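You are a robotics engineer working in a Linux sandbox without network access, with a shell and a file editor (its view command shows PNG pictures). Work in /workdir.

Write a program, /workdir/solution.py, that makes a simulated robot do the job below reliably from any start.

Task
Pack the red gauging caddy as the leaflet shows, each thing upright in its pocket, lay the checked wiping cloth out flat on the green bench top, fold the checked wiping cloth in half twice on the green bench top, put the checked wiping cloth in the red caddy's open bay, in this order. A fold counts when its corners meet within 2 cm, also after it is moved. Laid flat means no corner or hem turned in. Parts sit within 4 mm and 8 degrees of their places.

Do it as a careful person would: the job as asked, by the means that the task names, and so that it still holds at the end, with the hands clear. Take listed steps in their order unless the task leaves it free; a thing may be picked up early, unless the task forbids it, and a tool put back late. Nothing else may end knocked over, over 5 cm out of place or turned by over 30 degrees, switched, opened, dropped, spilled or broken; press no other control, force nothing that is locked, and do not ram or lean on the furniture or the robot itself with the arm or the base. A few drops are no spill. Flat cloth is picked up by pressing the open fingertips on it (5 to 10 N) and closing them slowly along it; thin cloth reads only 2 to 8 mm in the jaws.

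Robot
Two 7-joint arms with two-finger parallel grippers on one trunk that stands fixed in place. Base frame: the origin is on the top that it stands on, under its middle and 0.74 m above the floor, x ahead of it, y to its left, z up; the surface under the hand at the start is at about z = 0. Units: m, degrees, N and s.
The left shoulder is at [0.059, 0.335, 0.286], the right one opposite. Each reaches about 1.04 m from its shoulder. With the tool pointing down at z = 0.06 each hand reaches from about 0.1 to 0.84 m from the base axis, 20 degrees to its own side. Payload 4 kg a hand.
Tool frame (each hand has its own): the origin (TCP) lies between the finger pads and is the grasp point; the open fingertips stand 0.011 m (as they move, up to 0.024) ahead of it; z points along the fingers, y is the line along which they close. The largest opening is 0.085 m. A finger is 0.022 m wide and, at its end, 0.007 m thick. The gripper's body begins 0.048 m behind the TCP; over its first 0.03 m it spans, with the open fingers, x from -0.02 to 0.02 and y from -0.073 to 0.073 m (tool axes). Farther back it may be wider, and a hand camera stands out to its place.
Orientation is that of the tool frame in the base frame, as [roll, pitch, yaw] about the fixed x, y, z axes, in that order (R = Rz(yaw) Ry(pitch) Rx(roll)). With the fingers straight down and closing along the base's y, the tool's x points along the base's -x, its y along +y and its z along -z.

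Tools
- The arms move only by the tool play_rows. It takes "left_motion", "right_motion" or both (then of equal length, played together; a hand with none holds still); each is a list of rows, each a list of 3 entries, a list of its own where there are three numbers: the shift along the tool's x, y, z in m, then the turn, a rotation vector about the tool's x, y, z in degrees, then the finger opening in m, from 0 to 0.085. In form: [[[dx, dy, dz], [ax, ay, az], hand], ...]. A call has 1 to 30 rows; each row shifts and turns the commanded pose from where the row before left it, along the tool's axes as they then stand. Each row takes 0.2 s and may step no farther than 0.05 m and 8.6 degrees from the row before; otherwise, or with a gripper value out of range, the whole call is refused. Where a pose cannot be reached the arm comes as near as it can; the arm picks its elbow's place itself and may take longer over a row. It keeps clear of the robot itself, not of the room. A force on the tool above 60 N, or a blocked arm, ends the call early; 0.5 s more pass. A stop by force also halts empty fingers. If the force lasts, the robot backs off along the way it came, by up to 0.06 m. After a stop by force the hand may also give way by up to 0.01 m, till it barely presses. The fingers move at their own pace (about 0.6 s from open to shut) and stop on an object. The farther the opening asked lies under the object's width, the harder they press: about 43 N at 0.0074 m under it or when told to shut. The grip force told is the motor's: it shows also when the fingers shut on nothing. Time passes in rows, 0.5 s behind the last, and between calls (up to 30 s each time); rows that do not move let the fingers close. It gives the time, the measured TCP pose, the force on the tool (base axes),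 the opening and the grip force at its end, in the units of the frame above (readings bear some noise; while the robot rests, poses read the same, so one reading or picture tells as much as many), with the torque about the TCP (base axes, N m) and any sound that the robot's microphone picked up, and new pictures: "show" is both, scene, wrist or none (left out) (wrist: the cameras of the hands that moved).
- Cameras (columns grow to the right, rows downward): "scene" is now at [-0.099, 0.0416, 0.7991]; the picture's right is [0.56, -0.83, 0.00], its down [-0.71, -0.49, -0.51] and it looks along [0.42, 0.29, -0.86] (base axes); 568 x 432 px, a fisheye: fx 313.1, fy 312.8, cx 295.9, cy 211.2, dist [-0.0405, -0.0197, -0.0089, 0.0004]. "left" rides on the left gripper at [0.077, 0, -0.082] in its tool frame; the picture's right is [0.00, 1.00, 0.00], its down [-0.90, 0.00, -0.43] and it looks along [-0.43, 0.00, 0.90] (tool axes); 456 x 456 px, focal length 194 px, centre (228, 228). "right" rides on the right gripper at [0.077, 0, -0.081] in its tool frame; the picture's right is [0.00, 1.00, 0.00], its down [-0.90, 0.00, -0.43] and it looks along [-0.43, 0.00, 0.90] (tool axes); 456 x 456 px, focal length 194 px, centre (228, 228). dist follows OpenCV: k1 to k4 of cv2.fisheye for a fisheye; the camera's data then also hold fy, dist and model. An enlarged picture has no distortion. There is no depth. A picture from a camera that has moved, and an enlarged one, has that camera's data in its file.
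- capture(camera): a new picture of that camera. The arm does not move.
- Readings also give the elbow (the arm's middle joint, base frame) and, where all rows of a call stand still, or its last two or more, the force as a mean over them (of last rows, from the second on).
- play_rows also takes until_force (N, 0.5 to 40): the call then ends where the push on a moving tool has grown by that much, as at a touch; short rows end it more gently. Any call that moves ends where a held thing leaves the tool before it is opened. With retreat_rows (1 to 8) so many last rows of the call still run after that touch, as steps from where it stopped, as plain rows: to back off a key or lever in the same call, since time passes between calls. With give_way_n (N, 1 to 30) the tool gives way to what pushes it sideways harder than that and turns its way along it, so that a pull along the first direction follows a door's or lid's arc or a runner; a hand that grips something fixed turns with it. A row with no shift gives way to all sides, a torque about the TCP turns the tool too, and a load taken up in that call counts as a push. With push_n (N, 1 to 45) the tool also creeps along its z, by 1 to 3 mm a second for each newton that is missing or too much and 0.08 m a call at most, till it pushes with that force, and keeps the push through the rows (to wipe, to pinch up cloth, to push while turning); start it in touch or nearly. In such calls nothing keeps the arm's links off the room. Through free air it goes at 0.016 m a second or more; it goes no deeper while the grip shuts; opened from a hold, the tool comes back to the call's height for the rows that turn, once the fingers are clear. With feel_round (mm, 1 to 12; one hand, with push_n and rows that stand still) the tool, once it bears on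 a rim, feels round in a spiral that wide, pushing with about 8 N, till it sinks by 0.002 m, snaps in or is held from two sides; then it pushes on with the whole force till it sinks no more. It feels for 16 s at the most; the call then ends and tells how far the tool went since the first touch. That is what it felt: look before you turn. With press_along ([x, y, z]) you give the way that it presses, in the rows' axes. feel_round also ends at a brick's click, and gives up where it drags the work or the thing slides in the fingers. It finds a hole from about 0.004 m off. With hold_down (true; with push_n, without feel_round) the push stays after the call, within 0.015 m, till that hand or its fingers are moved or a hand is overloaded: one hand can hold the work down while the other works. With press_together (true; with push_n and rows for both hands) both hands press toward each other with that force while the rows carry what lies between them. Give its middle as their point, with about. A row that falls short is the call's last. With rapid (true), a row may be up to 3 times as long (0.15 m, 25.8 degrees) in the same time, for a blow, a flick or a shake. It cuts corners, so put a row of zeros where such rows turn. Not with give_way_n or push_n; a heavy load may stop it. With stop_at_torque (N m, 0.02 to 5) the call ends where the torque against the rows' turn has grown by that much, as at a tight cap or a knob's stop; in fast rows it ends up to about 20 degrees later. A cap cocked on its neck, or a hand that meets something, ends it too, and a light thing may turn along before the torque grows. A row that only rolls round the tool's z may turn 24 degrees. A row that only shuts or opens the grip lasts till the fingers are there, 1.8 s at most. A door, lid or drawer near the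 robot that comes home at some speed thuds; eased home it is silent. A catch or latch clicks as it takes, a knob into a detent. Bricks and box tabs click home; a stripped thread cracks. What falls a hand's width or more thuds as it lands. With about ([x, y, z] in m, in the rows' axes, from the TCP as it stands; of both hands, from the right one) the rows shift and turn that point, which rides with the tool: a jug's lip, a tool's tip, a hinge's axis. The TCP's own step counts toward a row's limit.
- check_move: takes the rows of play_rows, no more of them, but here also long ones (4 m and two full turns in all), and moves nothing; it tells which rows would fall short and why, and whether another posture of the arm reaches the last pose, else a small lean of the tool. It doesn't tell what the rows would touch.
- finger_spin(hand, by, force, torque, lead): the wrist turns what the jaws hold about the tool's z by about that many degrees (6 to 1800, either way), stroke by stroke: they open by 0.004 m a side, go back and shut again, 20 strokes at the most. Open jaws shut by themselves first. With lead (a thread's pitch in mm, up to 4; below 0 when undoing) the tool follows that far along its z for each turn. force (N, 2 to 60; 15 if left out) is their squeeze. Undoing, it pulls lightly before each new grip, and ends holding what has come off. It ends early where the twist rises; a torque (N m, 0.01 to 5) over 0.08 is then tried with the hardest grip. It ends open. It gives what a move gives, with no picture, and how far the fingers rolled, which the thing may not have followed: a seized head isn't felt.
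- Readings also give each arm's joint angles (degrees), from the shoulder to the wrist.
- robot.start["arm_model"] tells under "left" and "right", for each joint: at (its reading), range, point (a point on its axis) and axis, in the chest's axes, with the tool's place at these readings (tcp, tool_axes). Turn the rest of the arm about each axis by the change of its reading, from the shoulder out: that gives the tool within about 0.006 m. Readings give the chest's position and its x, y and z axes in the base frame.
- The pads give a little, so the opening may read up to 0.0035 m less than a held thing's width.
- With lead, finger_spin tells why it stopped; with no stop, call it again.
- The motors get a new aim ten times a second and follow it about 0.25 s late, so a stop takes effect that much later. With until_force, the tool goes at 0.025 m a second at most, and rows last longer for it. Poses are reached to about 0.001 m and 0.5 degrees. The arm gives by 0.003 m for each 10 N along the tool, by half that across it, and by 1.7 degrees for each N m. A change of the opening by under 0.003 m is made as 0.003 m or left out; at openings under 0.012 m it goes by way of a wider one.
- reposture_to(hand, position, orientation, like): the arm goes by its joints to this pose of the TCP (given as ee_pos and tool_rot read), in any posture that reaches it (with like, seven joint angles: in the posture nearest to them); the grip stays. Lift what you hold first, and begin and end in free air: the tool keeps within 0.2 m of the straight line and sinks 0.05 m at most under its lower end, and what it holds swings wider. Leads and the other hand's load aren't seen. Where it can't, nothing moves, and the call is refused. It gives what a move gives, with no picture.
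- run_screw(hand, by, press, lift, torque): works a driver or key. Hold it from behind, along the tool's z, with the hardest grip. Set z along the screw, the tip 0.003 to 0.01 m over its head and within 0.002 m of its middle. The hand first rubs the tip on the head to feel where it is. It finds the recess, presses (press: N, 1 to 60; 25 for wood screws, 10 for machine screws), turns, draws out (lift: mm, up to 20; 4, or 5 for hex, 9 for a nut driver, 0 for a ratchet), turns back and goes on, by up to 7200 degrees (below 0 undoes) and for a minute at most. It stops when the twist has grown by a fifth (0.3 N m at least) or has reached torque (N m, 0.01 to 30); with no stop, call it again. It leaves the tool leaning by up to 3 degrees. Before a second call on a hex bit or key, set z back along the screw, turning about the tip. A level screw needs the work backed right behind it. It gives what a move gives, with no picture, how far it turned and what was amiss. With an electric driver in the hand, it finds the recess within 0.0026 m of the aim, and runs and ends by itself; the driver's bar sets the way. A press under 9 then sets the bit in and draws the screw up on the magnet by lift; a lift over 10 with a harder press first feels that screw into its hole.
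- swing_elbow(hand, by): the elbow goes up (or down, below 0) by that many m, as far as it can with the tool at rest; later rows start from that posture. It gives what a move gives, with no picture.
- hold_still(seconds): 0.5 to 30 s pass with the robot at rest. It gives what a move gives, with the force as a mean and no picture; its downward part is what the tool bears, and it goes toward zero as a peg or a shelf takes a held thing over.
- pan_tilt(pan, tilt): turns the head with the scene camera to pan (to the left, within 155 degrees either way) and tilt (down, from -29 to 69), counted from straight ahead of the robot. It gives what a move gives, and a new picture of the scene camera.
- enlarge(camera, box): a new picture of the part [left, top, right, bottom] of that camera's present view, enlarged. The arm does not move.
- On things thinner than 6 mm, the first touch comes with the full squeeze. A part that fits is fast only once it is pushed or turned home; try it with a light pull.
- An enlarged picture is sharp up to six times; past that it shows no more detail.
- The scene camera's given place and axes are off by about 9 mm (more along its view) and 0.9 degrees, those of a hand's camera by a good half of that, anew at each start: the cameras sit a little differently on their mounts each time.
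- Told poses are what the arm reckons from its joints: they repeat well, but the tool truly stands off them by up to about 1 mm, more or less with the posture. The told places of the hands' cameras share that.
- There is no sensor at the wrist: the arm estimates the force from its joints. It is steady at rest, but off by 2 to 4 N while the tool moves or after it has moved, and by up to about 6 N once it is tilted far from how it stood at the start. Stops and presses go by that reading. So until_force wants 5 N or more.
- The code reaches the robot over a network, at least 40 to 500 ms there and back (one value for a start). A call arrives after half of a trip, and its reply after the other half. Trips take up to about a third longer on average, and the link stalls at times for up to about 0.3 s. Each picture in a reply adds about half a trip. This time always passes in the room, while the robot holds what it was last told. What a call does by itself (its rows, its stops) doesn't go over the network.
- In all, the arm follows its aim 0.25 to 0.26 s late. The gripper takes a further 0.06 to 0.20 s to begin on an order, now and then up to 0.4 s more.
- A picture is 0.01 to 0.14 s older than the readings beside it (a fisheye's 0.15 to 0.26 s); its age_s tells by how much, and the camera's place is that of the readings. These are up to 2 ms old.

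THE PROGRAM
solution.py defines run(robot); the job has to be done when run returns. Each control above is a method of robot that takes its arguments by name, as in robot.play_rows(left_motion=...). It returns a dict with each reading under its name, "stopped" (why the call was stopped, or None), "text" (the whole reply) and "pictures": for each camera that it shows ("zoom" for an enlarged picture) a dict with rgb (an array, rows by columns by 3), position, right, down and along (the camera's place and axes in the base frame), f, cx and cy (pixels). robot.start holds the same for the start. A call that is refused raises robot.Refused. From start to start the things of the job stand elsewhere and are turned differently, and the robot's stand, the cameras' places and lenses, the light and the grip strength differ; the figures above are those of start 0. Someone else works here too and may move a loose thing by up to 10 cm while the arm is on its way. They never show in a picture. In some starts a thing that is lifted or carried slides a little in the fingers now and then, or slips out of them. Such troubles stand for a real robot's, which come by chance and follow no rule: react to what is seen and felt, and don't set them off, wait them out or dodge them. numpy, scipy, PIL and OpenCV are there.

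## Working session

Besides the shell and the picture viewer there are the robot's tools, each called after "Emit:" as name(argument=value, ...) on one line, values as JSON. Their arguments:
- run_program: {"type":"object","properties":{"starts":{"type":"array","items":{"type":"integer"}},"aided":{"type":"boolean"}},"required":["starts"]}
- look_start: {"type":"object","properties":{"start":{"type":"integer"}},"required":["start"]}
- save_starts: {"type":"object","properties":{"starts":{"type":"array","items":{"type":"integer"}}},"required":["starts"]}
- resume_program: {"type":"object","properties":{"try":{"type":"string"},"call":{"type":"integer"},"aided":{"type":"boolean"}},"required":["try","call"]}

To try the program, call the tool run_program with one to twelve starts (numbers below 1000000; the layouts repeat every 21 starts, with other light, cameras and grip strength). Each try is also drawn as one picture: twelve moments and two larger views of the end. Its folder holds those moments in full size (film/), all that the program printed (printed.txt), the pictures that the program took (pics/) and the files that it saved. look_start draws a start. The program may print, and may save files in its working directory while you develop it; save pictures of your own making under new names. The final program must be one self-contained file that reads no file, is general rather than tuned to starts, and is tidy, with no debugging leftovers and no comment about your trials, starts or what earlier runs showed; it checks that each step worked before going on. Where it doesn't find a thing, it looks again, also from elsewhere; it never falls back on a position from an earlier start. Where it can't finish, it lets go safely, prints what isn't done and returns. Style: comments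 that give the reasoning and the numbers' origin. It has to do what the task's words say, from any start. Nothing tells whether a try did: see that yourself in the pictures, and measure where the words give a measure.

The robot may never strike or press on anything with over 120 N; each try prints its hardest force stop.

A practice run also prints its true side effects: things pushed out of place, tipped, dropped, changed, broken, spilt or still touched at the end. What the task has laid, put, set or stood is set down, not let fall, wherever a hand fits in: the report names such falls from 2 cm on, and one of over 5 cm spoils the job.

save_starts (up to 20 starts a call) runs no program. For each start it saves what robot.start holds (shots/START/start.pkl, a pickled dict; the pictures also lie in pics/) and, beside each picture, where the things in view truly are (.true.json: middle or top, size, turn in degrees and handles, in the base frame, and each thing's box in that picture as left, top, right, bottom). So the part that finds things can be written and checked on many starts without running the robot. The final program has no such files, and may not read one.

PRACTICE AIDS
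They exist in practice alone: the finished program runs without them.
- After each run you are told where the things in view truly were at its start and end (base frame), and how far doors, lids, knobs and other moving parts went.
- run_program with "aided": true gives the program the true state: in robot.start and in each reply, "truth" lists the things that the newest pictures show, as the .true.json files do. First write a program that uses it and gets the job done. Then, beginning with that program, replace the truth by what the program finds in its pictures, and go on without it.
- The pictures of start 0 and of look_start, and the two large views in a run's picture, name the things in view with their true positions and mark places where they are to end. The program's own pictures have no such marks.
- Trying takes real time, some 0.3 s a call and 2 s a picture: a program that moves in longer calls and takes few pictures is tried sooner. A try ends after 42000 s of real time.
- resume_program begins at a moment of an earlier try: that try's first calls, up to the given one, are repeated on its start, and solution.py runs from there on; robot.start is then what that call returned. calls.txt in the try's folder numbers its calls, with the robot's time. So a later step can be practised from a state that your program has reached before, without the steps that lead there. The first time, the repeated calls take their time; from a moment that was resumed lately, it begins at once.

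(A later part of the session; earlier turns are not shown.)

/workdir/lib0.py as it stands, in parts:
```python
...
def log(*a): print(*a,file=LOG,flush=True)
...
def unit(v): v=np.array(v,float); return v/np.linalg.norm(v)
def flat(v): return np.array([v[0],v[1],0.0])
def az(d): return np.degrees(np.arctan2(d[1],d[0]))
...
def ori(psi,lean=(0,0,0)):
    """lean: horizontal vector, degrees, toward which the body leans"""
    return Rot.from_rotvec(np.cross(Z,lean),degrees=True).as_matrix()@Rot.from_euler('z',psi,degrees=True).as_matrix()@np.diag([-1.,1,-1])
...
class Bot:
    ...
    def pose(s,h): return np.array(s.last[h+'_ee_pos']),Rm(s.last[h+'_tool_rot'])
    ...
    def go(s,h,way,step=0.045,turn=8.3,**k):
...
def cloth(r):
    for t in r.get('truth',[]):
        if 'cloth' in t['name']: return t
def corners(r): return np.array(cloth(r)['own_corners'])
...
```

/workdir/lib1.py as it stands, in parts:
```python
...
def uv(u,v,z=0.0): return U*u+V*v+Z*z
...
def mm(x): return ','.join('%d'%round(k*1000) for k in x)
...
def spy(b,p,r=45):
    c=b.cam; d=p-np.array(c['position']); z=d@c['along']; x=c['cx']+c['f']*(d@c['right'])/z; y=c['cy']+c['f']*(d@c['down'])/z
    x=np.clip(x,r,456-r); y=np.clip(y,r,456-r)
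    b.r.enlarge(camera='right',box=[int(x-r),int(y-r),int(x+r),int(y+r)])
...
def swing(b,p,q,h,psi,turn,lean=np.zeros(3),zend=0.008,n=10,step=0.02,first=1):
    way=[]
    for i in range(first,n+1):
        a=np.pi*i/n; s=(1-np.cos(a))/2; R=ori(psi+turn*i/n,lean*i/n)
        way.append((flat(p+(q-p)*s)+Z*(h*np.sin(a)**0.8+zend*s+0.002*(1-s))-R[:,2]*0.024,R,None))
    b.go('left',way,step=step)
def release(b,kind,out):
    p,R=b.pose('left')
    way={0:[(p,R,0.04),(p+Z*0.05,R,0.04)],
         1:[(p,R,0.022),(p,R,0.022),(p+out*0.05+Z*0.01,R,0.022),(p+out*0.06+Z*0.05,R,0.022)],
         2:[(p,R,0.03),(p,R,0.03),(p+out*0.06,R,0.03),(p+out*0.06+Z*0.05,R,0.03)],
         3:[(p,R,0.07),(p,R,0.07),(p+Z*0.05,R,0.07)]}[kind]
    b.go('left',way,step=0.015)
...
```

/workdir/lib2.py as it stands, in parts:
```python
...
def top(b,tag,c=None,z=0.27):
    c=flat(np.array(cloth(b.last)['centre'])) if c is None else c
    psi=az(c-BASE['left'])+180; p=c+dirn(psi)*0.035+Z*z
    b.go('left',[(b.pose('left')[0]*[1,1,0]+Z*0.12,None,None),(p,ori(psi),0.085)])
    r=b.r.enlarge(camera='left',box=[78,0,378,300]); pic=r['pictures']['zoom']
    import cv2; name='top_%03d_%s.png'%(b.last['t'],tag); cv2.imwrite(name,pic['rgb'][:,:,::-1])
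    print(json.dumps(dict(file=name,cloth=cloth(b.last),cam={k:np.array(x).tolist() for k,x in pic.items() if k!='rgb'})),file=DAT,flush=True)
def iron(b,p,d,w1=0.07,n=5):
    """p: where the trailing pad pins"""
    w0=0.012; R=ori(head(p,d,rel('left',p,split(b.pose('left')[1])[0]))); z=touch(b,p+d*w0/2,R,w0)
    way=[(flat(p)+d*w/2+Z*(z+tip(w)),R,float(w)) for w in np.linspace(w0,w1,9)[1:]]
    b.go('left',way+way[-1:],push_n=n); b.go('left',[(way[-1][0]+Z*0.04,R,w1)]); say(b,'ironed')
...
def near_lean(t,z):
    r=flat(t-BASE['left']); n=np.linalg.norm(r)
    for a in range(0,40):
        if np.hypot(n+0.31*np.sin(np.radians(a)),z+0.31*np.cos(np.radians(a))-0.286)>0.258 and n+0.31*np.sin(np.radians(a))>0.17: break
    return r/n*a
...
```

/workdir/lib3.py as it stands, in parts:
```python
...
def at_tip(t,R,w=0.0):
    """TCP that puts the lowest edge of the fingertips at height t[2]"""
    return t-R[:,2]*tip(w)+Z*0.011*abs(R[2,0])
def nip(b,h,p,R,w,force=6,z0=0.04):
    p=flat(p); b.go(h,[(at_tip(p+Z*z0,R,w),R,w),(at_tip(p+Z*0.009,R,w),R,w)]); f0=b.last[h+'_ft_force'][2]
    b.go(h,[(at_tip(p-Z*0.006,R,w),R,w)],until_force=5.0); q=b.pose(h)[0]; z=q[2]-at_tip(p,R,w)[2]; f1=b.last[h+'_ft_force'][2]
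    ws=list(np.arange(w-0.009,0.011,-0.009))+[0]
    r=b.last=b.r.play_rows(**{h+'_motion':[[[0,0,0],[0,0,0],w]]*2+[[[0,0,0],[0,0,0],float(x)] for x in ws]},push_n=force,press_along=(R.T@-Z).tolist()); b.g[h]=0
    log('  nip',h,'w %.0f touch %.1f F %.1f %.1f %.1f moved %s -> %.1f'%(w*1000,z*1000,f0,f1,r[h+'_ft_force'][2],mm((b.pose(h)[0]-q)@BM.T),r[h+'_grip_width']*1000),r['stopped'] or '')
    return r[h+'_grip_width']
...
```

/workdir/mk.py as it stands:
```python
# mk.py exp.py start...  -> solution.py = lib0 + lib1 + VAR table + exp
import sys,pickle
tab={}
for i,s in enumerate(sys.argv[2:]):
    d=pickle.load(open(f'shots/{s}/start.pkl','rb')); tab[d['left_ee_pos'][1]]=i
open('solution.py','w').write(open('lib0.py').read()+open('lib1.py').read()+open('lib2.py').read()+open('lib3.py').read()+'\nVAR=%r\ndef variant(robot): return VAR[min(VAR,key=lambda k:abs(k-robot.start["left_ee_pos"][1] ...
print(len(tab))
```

View /tmp/a.png

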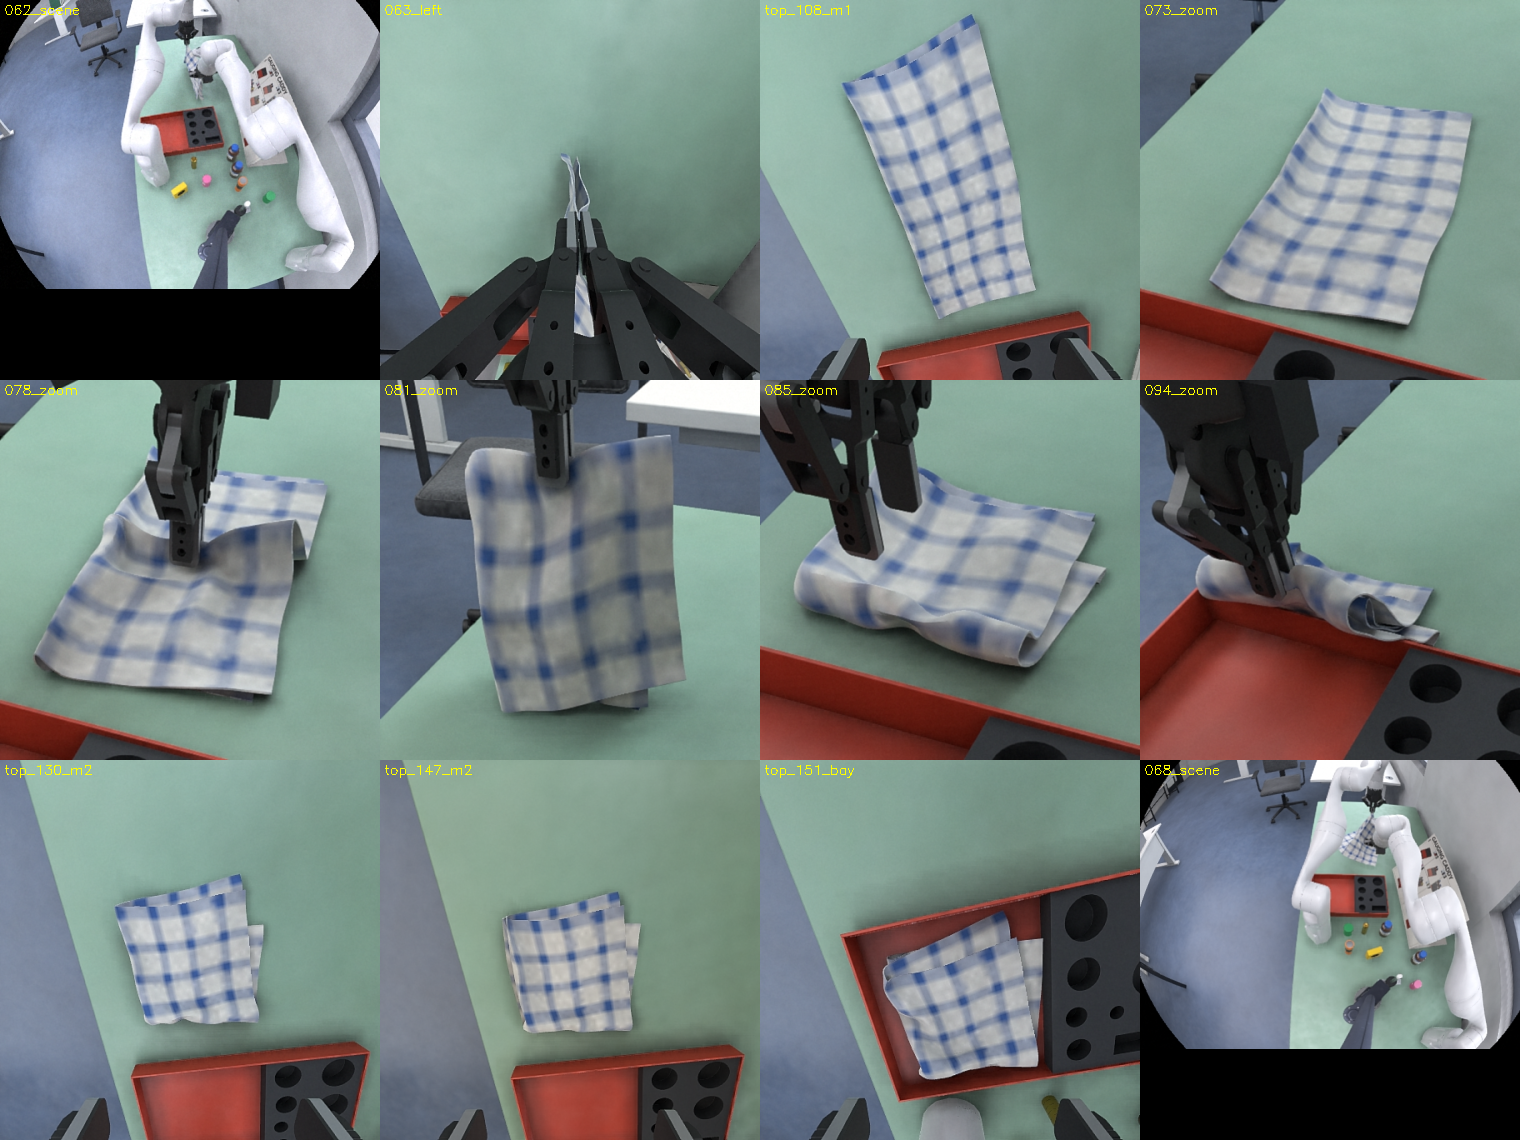

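```bash
cd /workdir && sed -n 55,72p runs/012_start0/calls.txt | cut -c1-140; grep -n "^M1" -A3 runs/012_start0/log.txt | cut -c1-120
cat > lib4.py <<'E'
import os
def ticket(n,tag):
    try:
        for i in range(100):
            try: os.mkdir('/tmp/ticket_%s_%d'%(tag,i)); return i%n
            except FileExistsError: pass
    except Exception as e: log('ticket',e)
    return int.from_bytes(os.urandom(2),'big')%n
P4=[(3,0),(2,0),(1,0)]
def spread(b,tag):
    C=corners(b.last); D=np.linalg.norm(C[:,None]-C[None],axis=2); Q=(C-[C[0,0],C[0,1],0])@BM.T
    log('%-6s max %.0f | %s | open %.2f top %.0f'%(tag,D.max()*1000,' '.join(mm(Q[k]) for k in(0,3,2,1)),cloth(b.last)['lies_open'],cloth(b.last)['top_z']*1000))
def strip(b):
    C=corners(b.last); e=unit(flat(C[0]+C[3]-C[1]-C[2])); return C,e,np.cross(Z,e)
def valley2(b,a,ins,w,h,aim,F=8):
    C,e,d=strip(b); p=flat(C[1]+C[2])/2+d*a+e*ins; psi=az(e)-90; nip(b,'left',p,ori(psi),w,F)
    q=flat(C[0]+C[3])/2+d*a-e*aim; swing(b,p,q,h,psi,0,zend=0.012); spread(b,'end'); spy(b,q,40)
    release(b,0,e); spread(b,'let go'); iron(b,q-e*0.045,e,0.08); spread(b,'F2'); spy(b,q-e*0.03,40); top(b,'f2')
    C=corners(b.last); return flat(C[0]+C[3])/2+d*0.08-e*0.162,e
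def mount2(b,pre,a,w,F,v=0.146):
    C,e,d=strip(b); R=ori(az(e)-90); m=flat(C.mean(0))
    for s in pre:
        nip(b,'left',m+d*s,R,w,F); b.go('left',[(b.pose('left')[0]+Z*0.002,R,w),(m+d*s+Z*0.06,R,w)]); spy(b,m,45)
    p=m+d*a; nip(b,'left',p,R,w,F); spy(b,p,45); R1=ori(-45); v+=a-0.08
    b.go('left',[(p+Z*0.10,R,0),(p+Z*0.18,R,0),(uv(0.86,v,0.18),R1,0)],step=0.015); spread(b,'hang'); spy(b,uv(0.86,v,0.1),50)
    path=[(0.845,0.135),(0.80,0.125),(0.745,0.095),(0.69,0.05),(0.65,0.01)]
    b.go('left',[(uv(u,v,z+0.024),R1,0) for u,z in path],step=0.02)
    release(b,0,U); spread(b,'F2'); spy(b,uv(0.72,0.146),45); top(b,'f2')
    return uv(0.65-0.015,0.146),U
def stow3(b,s,e,w,ins,press,h=0.075):
    """s: middle of the spine's outer side"""
    R=ori(az(e)-90); p=s+e*ins
    if press: nip(b,'left',p,R,w,z0=0.05)
    else:
        t=at_tip(p+Z*0.008,R,w); b.go('left',[(t+Z*0.05,R,w),(t,R,w)],step=0.02); b.go('left',[(at_tip(p+Z*0.008,R,x),R,float(x)) for x in list(np.arange(w-0.009,0.011,-0.009))+[0,0]])
        log('  soft',b.last['left_grip_width'])
    spread(b,'held'); spy(b,p,40)
    def at(u,z,v=0.146):
        t=uv(u,v); R=ori(-45,near_lean(t,z+0.024)); return (t+Z*z-R[:,2]*0.024,R,0)
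    b.go('left',[at(p@U-0.02,0.03,p@V),at(0.61,h)] if p@U>0.70 else [at(p@U-0.01,0.055)],step=0.012); spread(b,'lifted')
    b.go('left',[at(0.58,h),at(0.52,h)],step=0.012); spread(b,'wall'); spy(b,uv(0.6,0.146,0.05),70)
    way=[at(0.48,h),at(0.43,0.05),at(0.392,0.016)]; b.go('left',way,step=0.012)
    t,R,_=way[-1]; b.go('left',[(t,R,0.03),(t,R,0.03),(t-R[:,2]*0.08,R,0.03)],step=0.015); spread(b,'BAY')
    top(b,'bay',uv(0.50,0.146),0.22)
E
cat > e7.py <<'E'
def run(robot):
    b=Bot(robot); b.g['right']=0; v=ticket(6,'e7'); log('VARIANT',v,time.strftime('%H:%M:%S')); b.last=robot.hold_still(seconds=0.5)
    r=robot.capture(camera='right'); b.cam=r['pictures']['right']; b.last=robot.play_rows(left_motion=[[[0,0,0],[0,0,0],0.085]],show='wrist')
    if v<2: s,e=valley2(b,[0.08,0.055][v],0.016,0.038,0.10,0.045); stow3(b,s,e,0.05,0.017,v==0)
    else:
        pre,a=[([],0.04),([0.015],0.06),([0.015,0.05],0.08),([],0.08)][v-2]
        s,e=mount2(b,pre,a,0.038,10); stow3(b,s,e,0.045,0.015,False)
    log('done',time.strftime('%H:%M:%S'))
E
sed -i "s/+open('lib3.py').read()/+open('lib3.py').read()+open('lib4.py').read()/" mk.py; python3 mk.py e7.py 0
```

```text
55 108.0 s play_rows
56 108.1 s enlarge
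57 108.2 s enlarge
58 111.9 s play_rows
59 113.1 s play_rows
60 116.3 s play_rows
61 116.3 s enlarge
62 120.4 s play_rows
63 120.4 s enlarge
64 125.1 s play_rows
65 127.0 s play_rows
66 127.1 s enlarge
67 130.5 s play_rows
68 130.6 s enlarge
69 134.2 s play_rows
70 135.5 s play_rows
71 138.9 s play_rows
72 142.2 s play_rows
19:M1 down 2-1:10,-8,10 3-0:3,-9,6 0.51 0.023
20:M1 2-1:10,-8,10 3-0:3,-9,6 0.53 0.018
21-  nip left w 45 touch 1.8 F 0.6 1.8 7.0 moved 1,-1,5 -> 4.0 
22-M2 hang 3-0:45,13,17 2-0:21,-33,26 1-0:6,-6,3 0.09 0.173
23-M2 down 3-0:-16,-5,5 2-0:-71,-28,1 1-0:-8,5,1 0.26 0.051
1
```

```bash
cd /workdir && ls
```

```text
e1.py
e2.py
e3.py
e4.py
e5.py
e6.py
e7.py
lg.sh
lib0.py
lib1.py
lib2.py
lib3.py
lib4.py
mk.py
mm.py
mont.py
pics
plan.py
runs
shots
solution.py
spyl.py
start0
```

```bash
cd /workdir && cat lib0.py lib1.py
```

```text
import numpy as np, time
from scipy.spatial.transform import Rotation as Rot
np.set_printoptions(precision=4,suppress=True,linewidth=200)
LOG=open('log.txt','w')
def log(*a): print(*a,file=LOG,flush=True)
Z=np.array([0,0,1.]); BM=np.array([[1,1,0],[-1,1,0],[0,0,2**.5]])/2**.5
U,V=BM[0],BM[1]
BASE={'left':np.array([0.06,0.33,0]),'right':np.array([0.06,-0.33,0])}
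def unit(v): v=np.array(v,float); return v/np.linalg.norm(v)
def flat(v): return np.array([v[0],v[1],0.0])
def az(d): return np.degrees(np.arctan2(d[1],d[0]))
def dirn(a): return np.array([np.cos(np.radians(a)),np.sin(np.radians(a)),0])
def Rm(rpy): return Rot.from_euler('xyz',rpy,degrees=True).as_matrix()
def tip(w): return .024-.057*(.995-np.sqrt(1-(-.1+w/.114)**2))
def ori(psi,lean=(0,0,0)):
    """lean: horizontal vector, degrees, toward which the body leans"""
    return Rot.from_rotvec(np.cross(Z,lean),degrees=True).as_matrix()@Rot.from_euler('z',psi,degrees=True).as_matrix()@np.diag([-1.,1,-1])
def split(R):
    up=-R[:,2]; ax=np.cross(Z,up); s=np.linalg.norm(ax); ang=np.degrees(np.arctan2(s,up[2]))
    lean=flat(up)/max(s,1e-9)*ang
    R0=Rot.from_rotvec(-np.cross(Z,lean),degrees=True).as_matrix()@R
    return az(-R0[:,0]),lean
def rel(h,p,psi): return (psi-az(p-BASE[h]))%360
class Bot:
    def __init__(s,robot): s.r=robot; s.last=robot.start; s.g={'left':0.085,'right':0.085}; s.t0=time.time()
    def pose(s,h): return np.array(s.last[h+'_ee_pos']),Rm(s.last[h+'_tool_rot'])
    def rows(s,h,way,step=0.045,turn=8.3):
        p,R=s.pose(h); out=[]
        for q,Q,g in way:
            q=np.array(q,float); Q=R if Q is None else Q; g=s.g[h] if g is None else g; s.g[h]=g
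            (a,la),(b,lb)=split(R),split(Q)
            da=rel(h,q,b)-rel(h,p,a)+(az(q-BASE[h])-az(p-BASE[h])+180)%360-180
            n=max(1,int(np.ceil(max(np.linalg.norm(q-p)/step,1.03*np.hypot(da,np.linalg.norm(lb-la))/turn))))
            for i in range(1,n+1):
                N=ori(a+da*i/n,la+(lb-la)*i/n)
                out.append([(R.T@(q-p)/n).tolist(),Rot.from_matrix(R.T@N).as_rotvec(degrees=True).tolist(),float(g)]); R=N
            p=q
        return out
    def go(s,h,way,step=0.045,turn=8.3,**k):
        rows=s.rows(h,way,step,turn)
        for i in range(0,len(rows),30):
            kk=dict(k)
            if i+30<len(rows): kk.pop('show',None)
            s.last=s.r.play_rows(**{h+'_motion':rows[i:i+30]},**kk)
            if s.last['stopped']: (k.get('until_force') or log('STOP',s.last['stopped'])); break
        p,R=s.pose(h)
        if not k.get('until_force') and np.linalg.norm(p-way[-1][0])>0.008: log(h,'SHORT at',p,'err',np.round(p-way[-1][0],4),'q',s.last[h+'_joint angles'])
        return s.last
def cloth(r):
    for t in r.get('truth',[]):
        if 'cloth' in t['name']: return t
def corners(r): return np.array(cloth(r)['own_corners'])
def head(p,d,near=180,h='left'):
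    """heading with the closing line along d; near: wished heading relative to the azimuth"""
    c=[az(d)-90,az(d)+90]
    return min(c,key=lambda a:abs(rel(h,p,a)-near))
def say(b,tag):
    t=cloth(b.last); C=np.array(t['own_corners'])@BM.T
    log('%-7s t=%.0f real=%.0f w=%.1f'%(tag,b.last['t'],time.time()-b.t0,b.last['left_grip_width']*1000),' '.join('%d,%d,%d'%tuple(c) for c in np.round(C*1000)),t['lies_open'],t['top_z'])
def shot(b,box=(128,170,328,370)): b.r.enlarge(camera='left',box=list(box))
def pinch(b,p,R,w=0.03,n=6,st=0.004,z0=0.06,pics=False):
    p=flat(p); ax=R[:,2]
    b.go('left',[(p-ax*(z0+0.02),R,w),(p-ax*(tip(w)+0.007),R,w)])
    b.go('left',[(p-ax*(tip(w)-0.006),R,w)],until_force=5.0)
    z=b.pose('left')[0][2]
    if pics: shot(b)
    ws=list(np.arange(w-st,0.011,-st))+[0]
    r=b.last=b.r.play_rows(left_motion=[[[0,0,0],[0,0,0],w]]*3+[[[0,0,0],[0,0,0],float(x)] for x in ws],push_n=n)
    b.g['left']=0
    if pics: shot(b)
    log('  pinch w %.3f n %d st %.3f touch %.4f end z %.4f F %.1f -> %.1f mm'%(w,n,st,z-tip(w),r['left_ee_pos'][2],r['left_ft_force'][2],r['left_grip_width']*1000),r['stopped'] or '')
    return r['left_grip_width']>0.001
def over(b,c=(0.56,0.62)):
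    p=np.array([c[0],c[1],0.27])
    b.go('left',[(p,ori(-45),0.085)])
    b.r.enlarge(camera='left',box=[78,0,378,300]); say(b,'look'); return corners(b.last)
def carry(b,p,q,h,R0,R1,zend=0.006,n=8,w=0.03):
    way=[]
    for i in range(1,n+1):
        a=np.pi*i/n; s=(1-np.cos(a))/2
        R=R0@Rot.from_rotvec(Rot.from_matrix(R0.T@R1).as_rotvec()*i/n).as_matrix()
        way.append((flat(p+(q-p)*s)+Z*(h*np.sin(a)+zend*s+0.002)-R[:,2]*0.024,R,None))
    b.go('left',way[:n//2],step=0.025); say(b,'mid')
    b.go('left',way[n//2:],step=0.025); say(b,'end')
    e=way[-1][0]
    b.go('left',[(e,R1,w),(e-R1[:,2]*0.06,R1,w)],step=0.02); say(b,'let go')
def flap(b,k):
    C=corners(b.last); m=flat(C[1]+C[3])/2; h=flat(C[3]-C[1])/2; n=np.array([-h[1],h[0],0])
    goal={0:m+n,2:m-n}[k]
    d=unit(flat(goal-C[k])); bis=unit(m-goal); bi=bis-2*(bis@d)*d
    return flat(C[k]),bi,goal,bis,d
def reach_lean(p,extra=0.0):
    """lean toward the base that keeps the wrist within 0.70 m"""
    d=flat(p-BASE['left']); r=np.linalg.norm(d)
    return -d/r*np.degrees(np.arcsin(np.clip((r-0.69+extra)/0.31,0,0.6)))
def stroke(b,p,d,L=0.12,h=0.005):
    R=ori(head(p,d,200)); h+=0.024
    b.go('left',[(p+Z*0.07,R,0),(p+Z*h,R,0)]); b.go('left',[(p+Z*h+d*L,R,0),(p+Z*0.07+d*(L+0.01),R,0)],step=0.015); say(b,'stroke')
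def open_flaps(b):
    for i in range(3):
        c,bi,goal,bis,d=flap(b,0); L=np.linalg.norm(goal-c)
        if L<0.04: break
        stroke(b,c+bi*0.02+d*max(0,L/2-0.065),d)
    for a,c2,th,w in[(12,14,90,32),(14,14,45,36),(12,12,0,30),(8,18,90,30),(12,12,90,30)]:
        C=corners(b.last); c=flat(C[2]); e1=unit(flat(C[1]-C[2])); e2=np.cross(Z,e1)
        _,bi,goal,bis,dd=flap(b,2)
        p=c+e1*a/1000+e2*c2/1000; d=e1*np.cos(np.radians(th))+e2*np.sin(np.radians(th))
        R=ori(head(p,d,200)); pinch(b,p,R,w/1000,6,0.009,z0=0.04); C1=corners(b.last)
        b.go('left',[(p+Z*0.075+dd*0.015,R,0)],step=0.02); C2=corners(b.last); shot(b,(60,60,396,396))
        mv=np.linalg.norm(C2[3]-C1[3])
        log('TRY',(a,c2,th,w),'lifted w %.1f corner z %.0f; c3 moved %.0f'%(b.last['left_grip_width']*1000,C2[2,2]*1000,mv*1000))
        if C2[2,2]>0.02 and mv<0.006:
            q=goal+bis*0.012
            b.go('left',[((p+q)/2+Z*0.085,R,0),(q-dd*0.04+Z*0.06,R,0),(q+Z*0.034,R,0)],step=0.02); say(b,'end')
            b.go('left',[(q+Z*0.034,R,0.04),(q+Z*0.08,R,0.04)],step=0.02); say(b,'let go'); return
        b.go('left',[(p+Z*0.03,R,0),(p+Z*0.03,R,0.04),(p+Z*0.06,R,0.04)],step=0.02)
def gaps(b,tag):
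    C=corners(b.last); log(tag,'gaps',{(i,j):int(np.linalg.norm(C[i]-C[j])*1000) for i in range(4) for j in range(i) if np.linalg.norm(C[i]-C[j])<0.15})
def arc(b,p,q,h,psi,l1=None,n=8,step=0.025,zend=0.008,rapid=False,w=0.03):
    way=[]
    for i in range(1,n+1):
        a=np.pi*i/n; s=(1-np.cos(a))/2; t=flat(p+(q-p)*s)
        R=ori(psi,reach_lean(t)+(0 if l1 is None else l1*s))
        way.append((t+Z*(h*np.sin(a)**0.7+zend*s+0.002)-R[:,2]*0.024,R,None))
    if rapid: b.go('left',way,step=0.15,turn=25,rapid=True)
    else:
        b.go('left',way[:n//2],step=step); say(b,'mid'); shot(b,(0,0,456,456))
        b.go('left',way[n//2:],step=step)
    say(b,'end'); shot(b,(0,0,456,456))
    e,R1,_=way[-1]
    b.go('left',[(e,R1,w),(e-R1[:,2]*0.06,R1,w)],step=0.02); say(b,'let go')
import json
L=0.312
def uv(u,v,z=0.0): return U*u+V*v+Z*z
def rotz(v,a): return Rot.from_euler('z',a,degrees=True).apply(v)
def wrap(a): return (a+180)%360-180
def mm(x): return ','.join('%d'%round(k*1000) for k in x)
def watch(b):
    p=uv(0.33,-0.10,0.26)
    b.go('right',[(p,ori(az(p-BASE['right'])-28),0.085)]); b.cam=b.r.capture(camera='right')['pictures']['right']
def spy(b,p,r=45):
    c=b.cam; d=p-np.array(c['position']); z=d@c['along']; x=c['cx']+c['f']*(d@c['right'])/z; y=c['cy']+c['f']*(d@c['down'])/z
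    x=np.clip(x,r,456-r); y=np.clip(y,r,456-r)
    b.r.enlarge(camera='right',box=[int(x-r),int(y-r),int(x+r),int(y+r)])
def square(C,use=(0,1,2,3)):
    """centre and heading of the best square; corner k lies at heading th+45+90k"""
    P=np.array([flat(C[k]) for k in use]); Q=np.array([dirn(45+90*k)*L/2**.5 for k in use])
    p,q=P-P.mean(0),Q-Q.mean(0); th=np.degrees(np.arctan2(np.cross(q,p)[:,2].sum(),(q*p).sum()))
    return P.mean(0)-rotz(Q.mean(0),th),th
def sq(m,th): return np.array([m+dirn(th+45+90*k)*L/2**.5 for k in range(4)])
def touch(b,p,R,w,z0=0.03):
    p=flat(p)
    b.go('left',[(p+Z*(z0+0.03),R,w),(p+Z*(tip(w)+0.008),R,w)])
    b.go('left',[(p+Z*(tip(w)-0.006),R,w)],until_force=5.0)
    return b.pose('left')[0][2]-tip(w)
def slide(b,p,d,q,turn,w=0.085):
    psi=head(p,d,180-turn/2); touch(b,p,ori(psi),w); z=b.pose('left')[0][2]
    b.go('left',[(flat(q)+Z*z,ori(psi+turn),w)],step=0.008,turn=3)
    b.go('left',[(flat(q)+Z*0.07,ori(psi+turn),w)])
def grab(b,p,n,w,turn=0,force=6):
    psi=head(p,n,180-turn/2); R=ori(psi); z=touch(b,p,R,w)
    ws=list(np.arange(w-0.009,0.011,-0.009))+[0]
    r=b.last=b.r.play_rows(left_motion=[[[0,0,0],[0,0,0],w]]*2+[[[0,0,0],[0,0,0],float(x)] for x in ws],push_n=force); b.g['left']=0
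    log('  grab w %.0f touch %.1f -> %.1f mm'%(w*1000,z*1000,r['left_grip_width']*1000),r['stopped'] or '')
    return psi,r['left_grip_width']
def swing(b,p,q,h,psi,turn,lean=np.zeros(3),zend=0.008,n=10,step=0.02,first=1):
    way=[]
    for i in range(first,n+1):
        a=np.pi*i/n; s=(1-np.cos(a))/2; R=ori(psi+turn*i/n,lean*i/n)
        way.append((flat(p+(q-p)*s)+Z*(h*np.sin(a)**0.8+zend*s+0.002*(1-s))-R[:,2]*0.024,R,None))
    b.go('left',way,step=step)
def release(b,kind,out):
    p,R=b.pose('left')
    way={0:[(p,R,0.04),(p+Z*0.05,R,0.04)],
         1:[(p,R,0.022),(p,R,0.022),(p+out*0.05+Z*0.01,R,0.022),(p+out*0.06+Z*0.05,R,0.022)],
         2:[(p,R,0.03),(p,R,0.03),(p+out*0.06,R,0.03),(p+out*0.06+Z*0.05,R,0.03)],
         3:[(p,R,0.07),(p,R,0.07),(p+Z*0.05,R,0.07)]}[kind]
    b.go('left',way,step=0.015)
def hems(C,k,T):
    """hem directions of flap corner k: mirror images of the flat ones"""
    d=unit(flat(T[k]-C[k])); es=[unit(T[(k+j)%4]-T[k]) for j in(1,-1)]
    es.sort(key=lambda e:abs(e@d)); return [e-2*(e@d)*d for e in es],es,d
def open_flap(b,k,kind,hf,over_):
    for a,c2,w in[(12,14,32),(12,12,30),(14,16,36),(10,16,32)]:
        C=corners(b.last); T=sq(*square(C,(1,3))); (e,n),(e1,n1),d=hems(C,k,T)
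        p=flat(C[k])+e*a/1000+n*c2/1000; turn=wrap(az(e1)-az(e))
        psi,g=grab(b,p,n,w/1000,turn); C1=corners(b.last)
        b.go('left',[(p+Z*0.07+d*0.012,ori(psi),0)],step=0.02); C2=corners(b.last)
        mv=max(np.linalg.norm(C2[j]-C1[j]) for j in(1,3)); ok=C2[k,2]>0.02 and mv<0.008 and g<0.003
        log('TRY',k,(a,c2,w),'z %.0f mv %.0f turn %.0f'%(C2[k,2]*1000,mv*1000,turn),ok)
        if ok:
            q=T[k]+e1*a/1000+n1*(c2+w/2)/1000+d*over_
            swing(b,p,q,hf*np.linalg.norm(q-p)/2,psi,turn,-n1*30*(kind==1),0.012 if kind==1 else 0.007,first=3); say(b,'end'); spy(b,q)
            release(b,kind,-n1); say(b,'let go'); spy(b,q)
            log('FLAP',k,'kind',kind,'err',mm((corners(b.last)[k]-T[k])@BM.T)); return
        b.go('left',[(p+Z*0.03,None,0),(p+Z*0.03,None,0.04),(p+Z*0.06,None,0.04)],step=0.02)
def tidy(b):
    for i in range(4):
        C=corners(b.last); m,th=square(C); T=sq(m,th)
        short=[L/2**.5-np.linalg.norm(flat(C[k])-m) for k in range(4)]; bad=[short[k]+C[k,2] for k in range(4)]
        log('TIDY m',mm(m@BM.T),'th %.0f'%(th-45),'short',mm(short),'z',mm(C[:,2]))
        k=int(np.argmax(bad))
        if bad[k]<0.010 and cloth(b.last)['lies_open']>0.96: return
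        o=unit(T[k]-m); p=flat(C[k])-o*0.012
        if i%2==0:
            R=ori(head(p,o,180)); b.go('left',[(p-o*0.03+Z*0.07,R,0),(p-o*0.03+Z*0.029,R,0),(p+o*0.004+Z*0.029,R,0)],step=0.02); b.go('left',[(p+o*0.004+Z*0.018,R,0)],until_force=5.0)
            b.go('left',[(p+o*0.004+Z*0.07,R,0)]); say(b,'pressed%d'%k)
        else:
            p=flat(C[k])-o*0.02; R=ori(head(p,o,180)); z=touch(b,p,R,0)
            b.go('left',[(p+o*(0.015+max(short[k],0))+Z*(z+0.024),R,0)],step=0.008); b.go('left',[(b.pose('left')[0]+Z*0.05,R,0)]); say(b,'pulled%d'%k)
        spy(b,flat(C[k]))
def offs(b,tag,pairs,d):
    C=corners(b.last); c=np.cross(Z,d)
    log(tag,' '.join('%d-%d:%s'%(i,j,mm([(C[i]-C[j])@d,(C[i]-C[j])@c,C[i,2]])) for i,j in pairs),cloth(b.last)['lies_open'],cloth(b.last)['top_z'])
def fold1(b,kind,a1,h1,a2,h2):
    C=corners(b.last); d=unit(flat(C[0]+C[1]-C[2]-C[3])); e=unit(flat(C[3]+C[0]-C[2]-C[1])); z=0.012 if kind==1 else 0.008
    p=flat(C[2])+e*0.013+d*0.014; psi,g=grab(b,p,d,0.034)
    q=flat(C[1])+e*0.013-d*a1; swing(b,p,q,h1,psi,0,d*30*(kind==1),z); say(b,'end'); release(b,kind,d); say(b,'let go'); offs(b,'F1a',[(2,1)],d); spy(b,uv(.75,.12),80)
    C=corners(b.last); e0=unit(flat(C[2]-C[3])); n=np.cross(Z,e0)*np.sign(np.cross(Z,e0)@d); turn=wrap(az(-e)-az(e0))
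    p=flat(C[3])+e0*0.013+n*0.014; psi,g=grab(b,p,n,0.034,turn)
    q=flat(C[0])-e*0.013-d*a2; swing(b,p,q,h2,psi,turn,d*30*(kind==1),z); say(b,'end'); release(b,kind,d); say(b,'let go'); offs(b,'F1b',[(2,1),(3,0)],d); spy(b,uv(.75,.12),80)
def fold2(b,kind,a,ins,w,h,aim):
    """far edge (0,3) onto the near one (1,2)"""
    C=corners(b.last); d=unit(flat(C[1]+C[2]-C[0]-C[3])); e=np.cross(Z,d)
    c=flat(C[0]+C[3])/2; p=c+e*a+d*ins; psi,g=grab(b,p,d,w)
    q=flat(C[1]+C[2])/2+e*a-d*aim; swing(b,p,q,h,psi,0,d*30*(kind==1),0.016 if kind==1 else 0.011); say(b,'end'); spy(b,uv(.72,.15),70)
    release(b,kind,d); say(b,'let go'); offs(b,'F2',[(2,1),(3,1),(0,1)],d); spy(b,uv(.72,.15),70)
    return d,e
def stow(b,d,e,ins,w):
    C=corners(b.last); n=unit(e-d); p=flat(C.mean(0))+n*ins
    psi,g=grab(b,p,n,w); bay=uv(0.455,0.146)
    b.go('left',[(p+n*0.04+Z*0.12,None,0),(p+n*0.10+Z*0.22,None,0),(p+n*0.10+Z*0.30,None,0)],step=0.02); say(b,'lifted'); spy(b,p+n*0.1+Z*0.15,90)
    o=unit(U+V); psi=head(bay,o,180); R=ori(psi)
    b.go('left',[(bay-o*0.085+Z*0.30,R,0),(bay-o*0.085+Z*0.23,R,0)],step=0.02); say(b,'over'); b.r.capture(camera='right')
    def at(s,z):
        t=bay+o*s; r=flat(t-BASE['left']); R=ori(psi,unit(r)*np.degrees(np.arcsin(np.clip((0.26-np.linalg.norm(r))/0.31,0,1)))*min(1,(0.23-z)/0.1))
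        return (t+Z*z-R[:,2]*0.024,R,0)
    b.go('left',[at(-0.07,0.17),at(-0.02,0.12),at(0.03,0.07),at(0.07,0.035),at(0.082,0.018)],step=0.015); say(b,'down')
    release(b,0,o); say(b,'let go'); offs(b,'BAY',[(2,1),(3,1),(0,1)],o)
    b.go('left',[(uv(0.55,0.146,0.22),ori(225),0.085)]); b.r.capture(camera='left')
```

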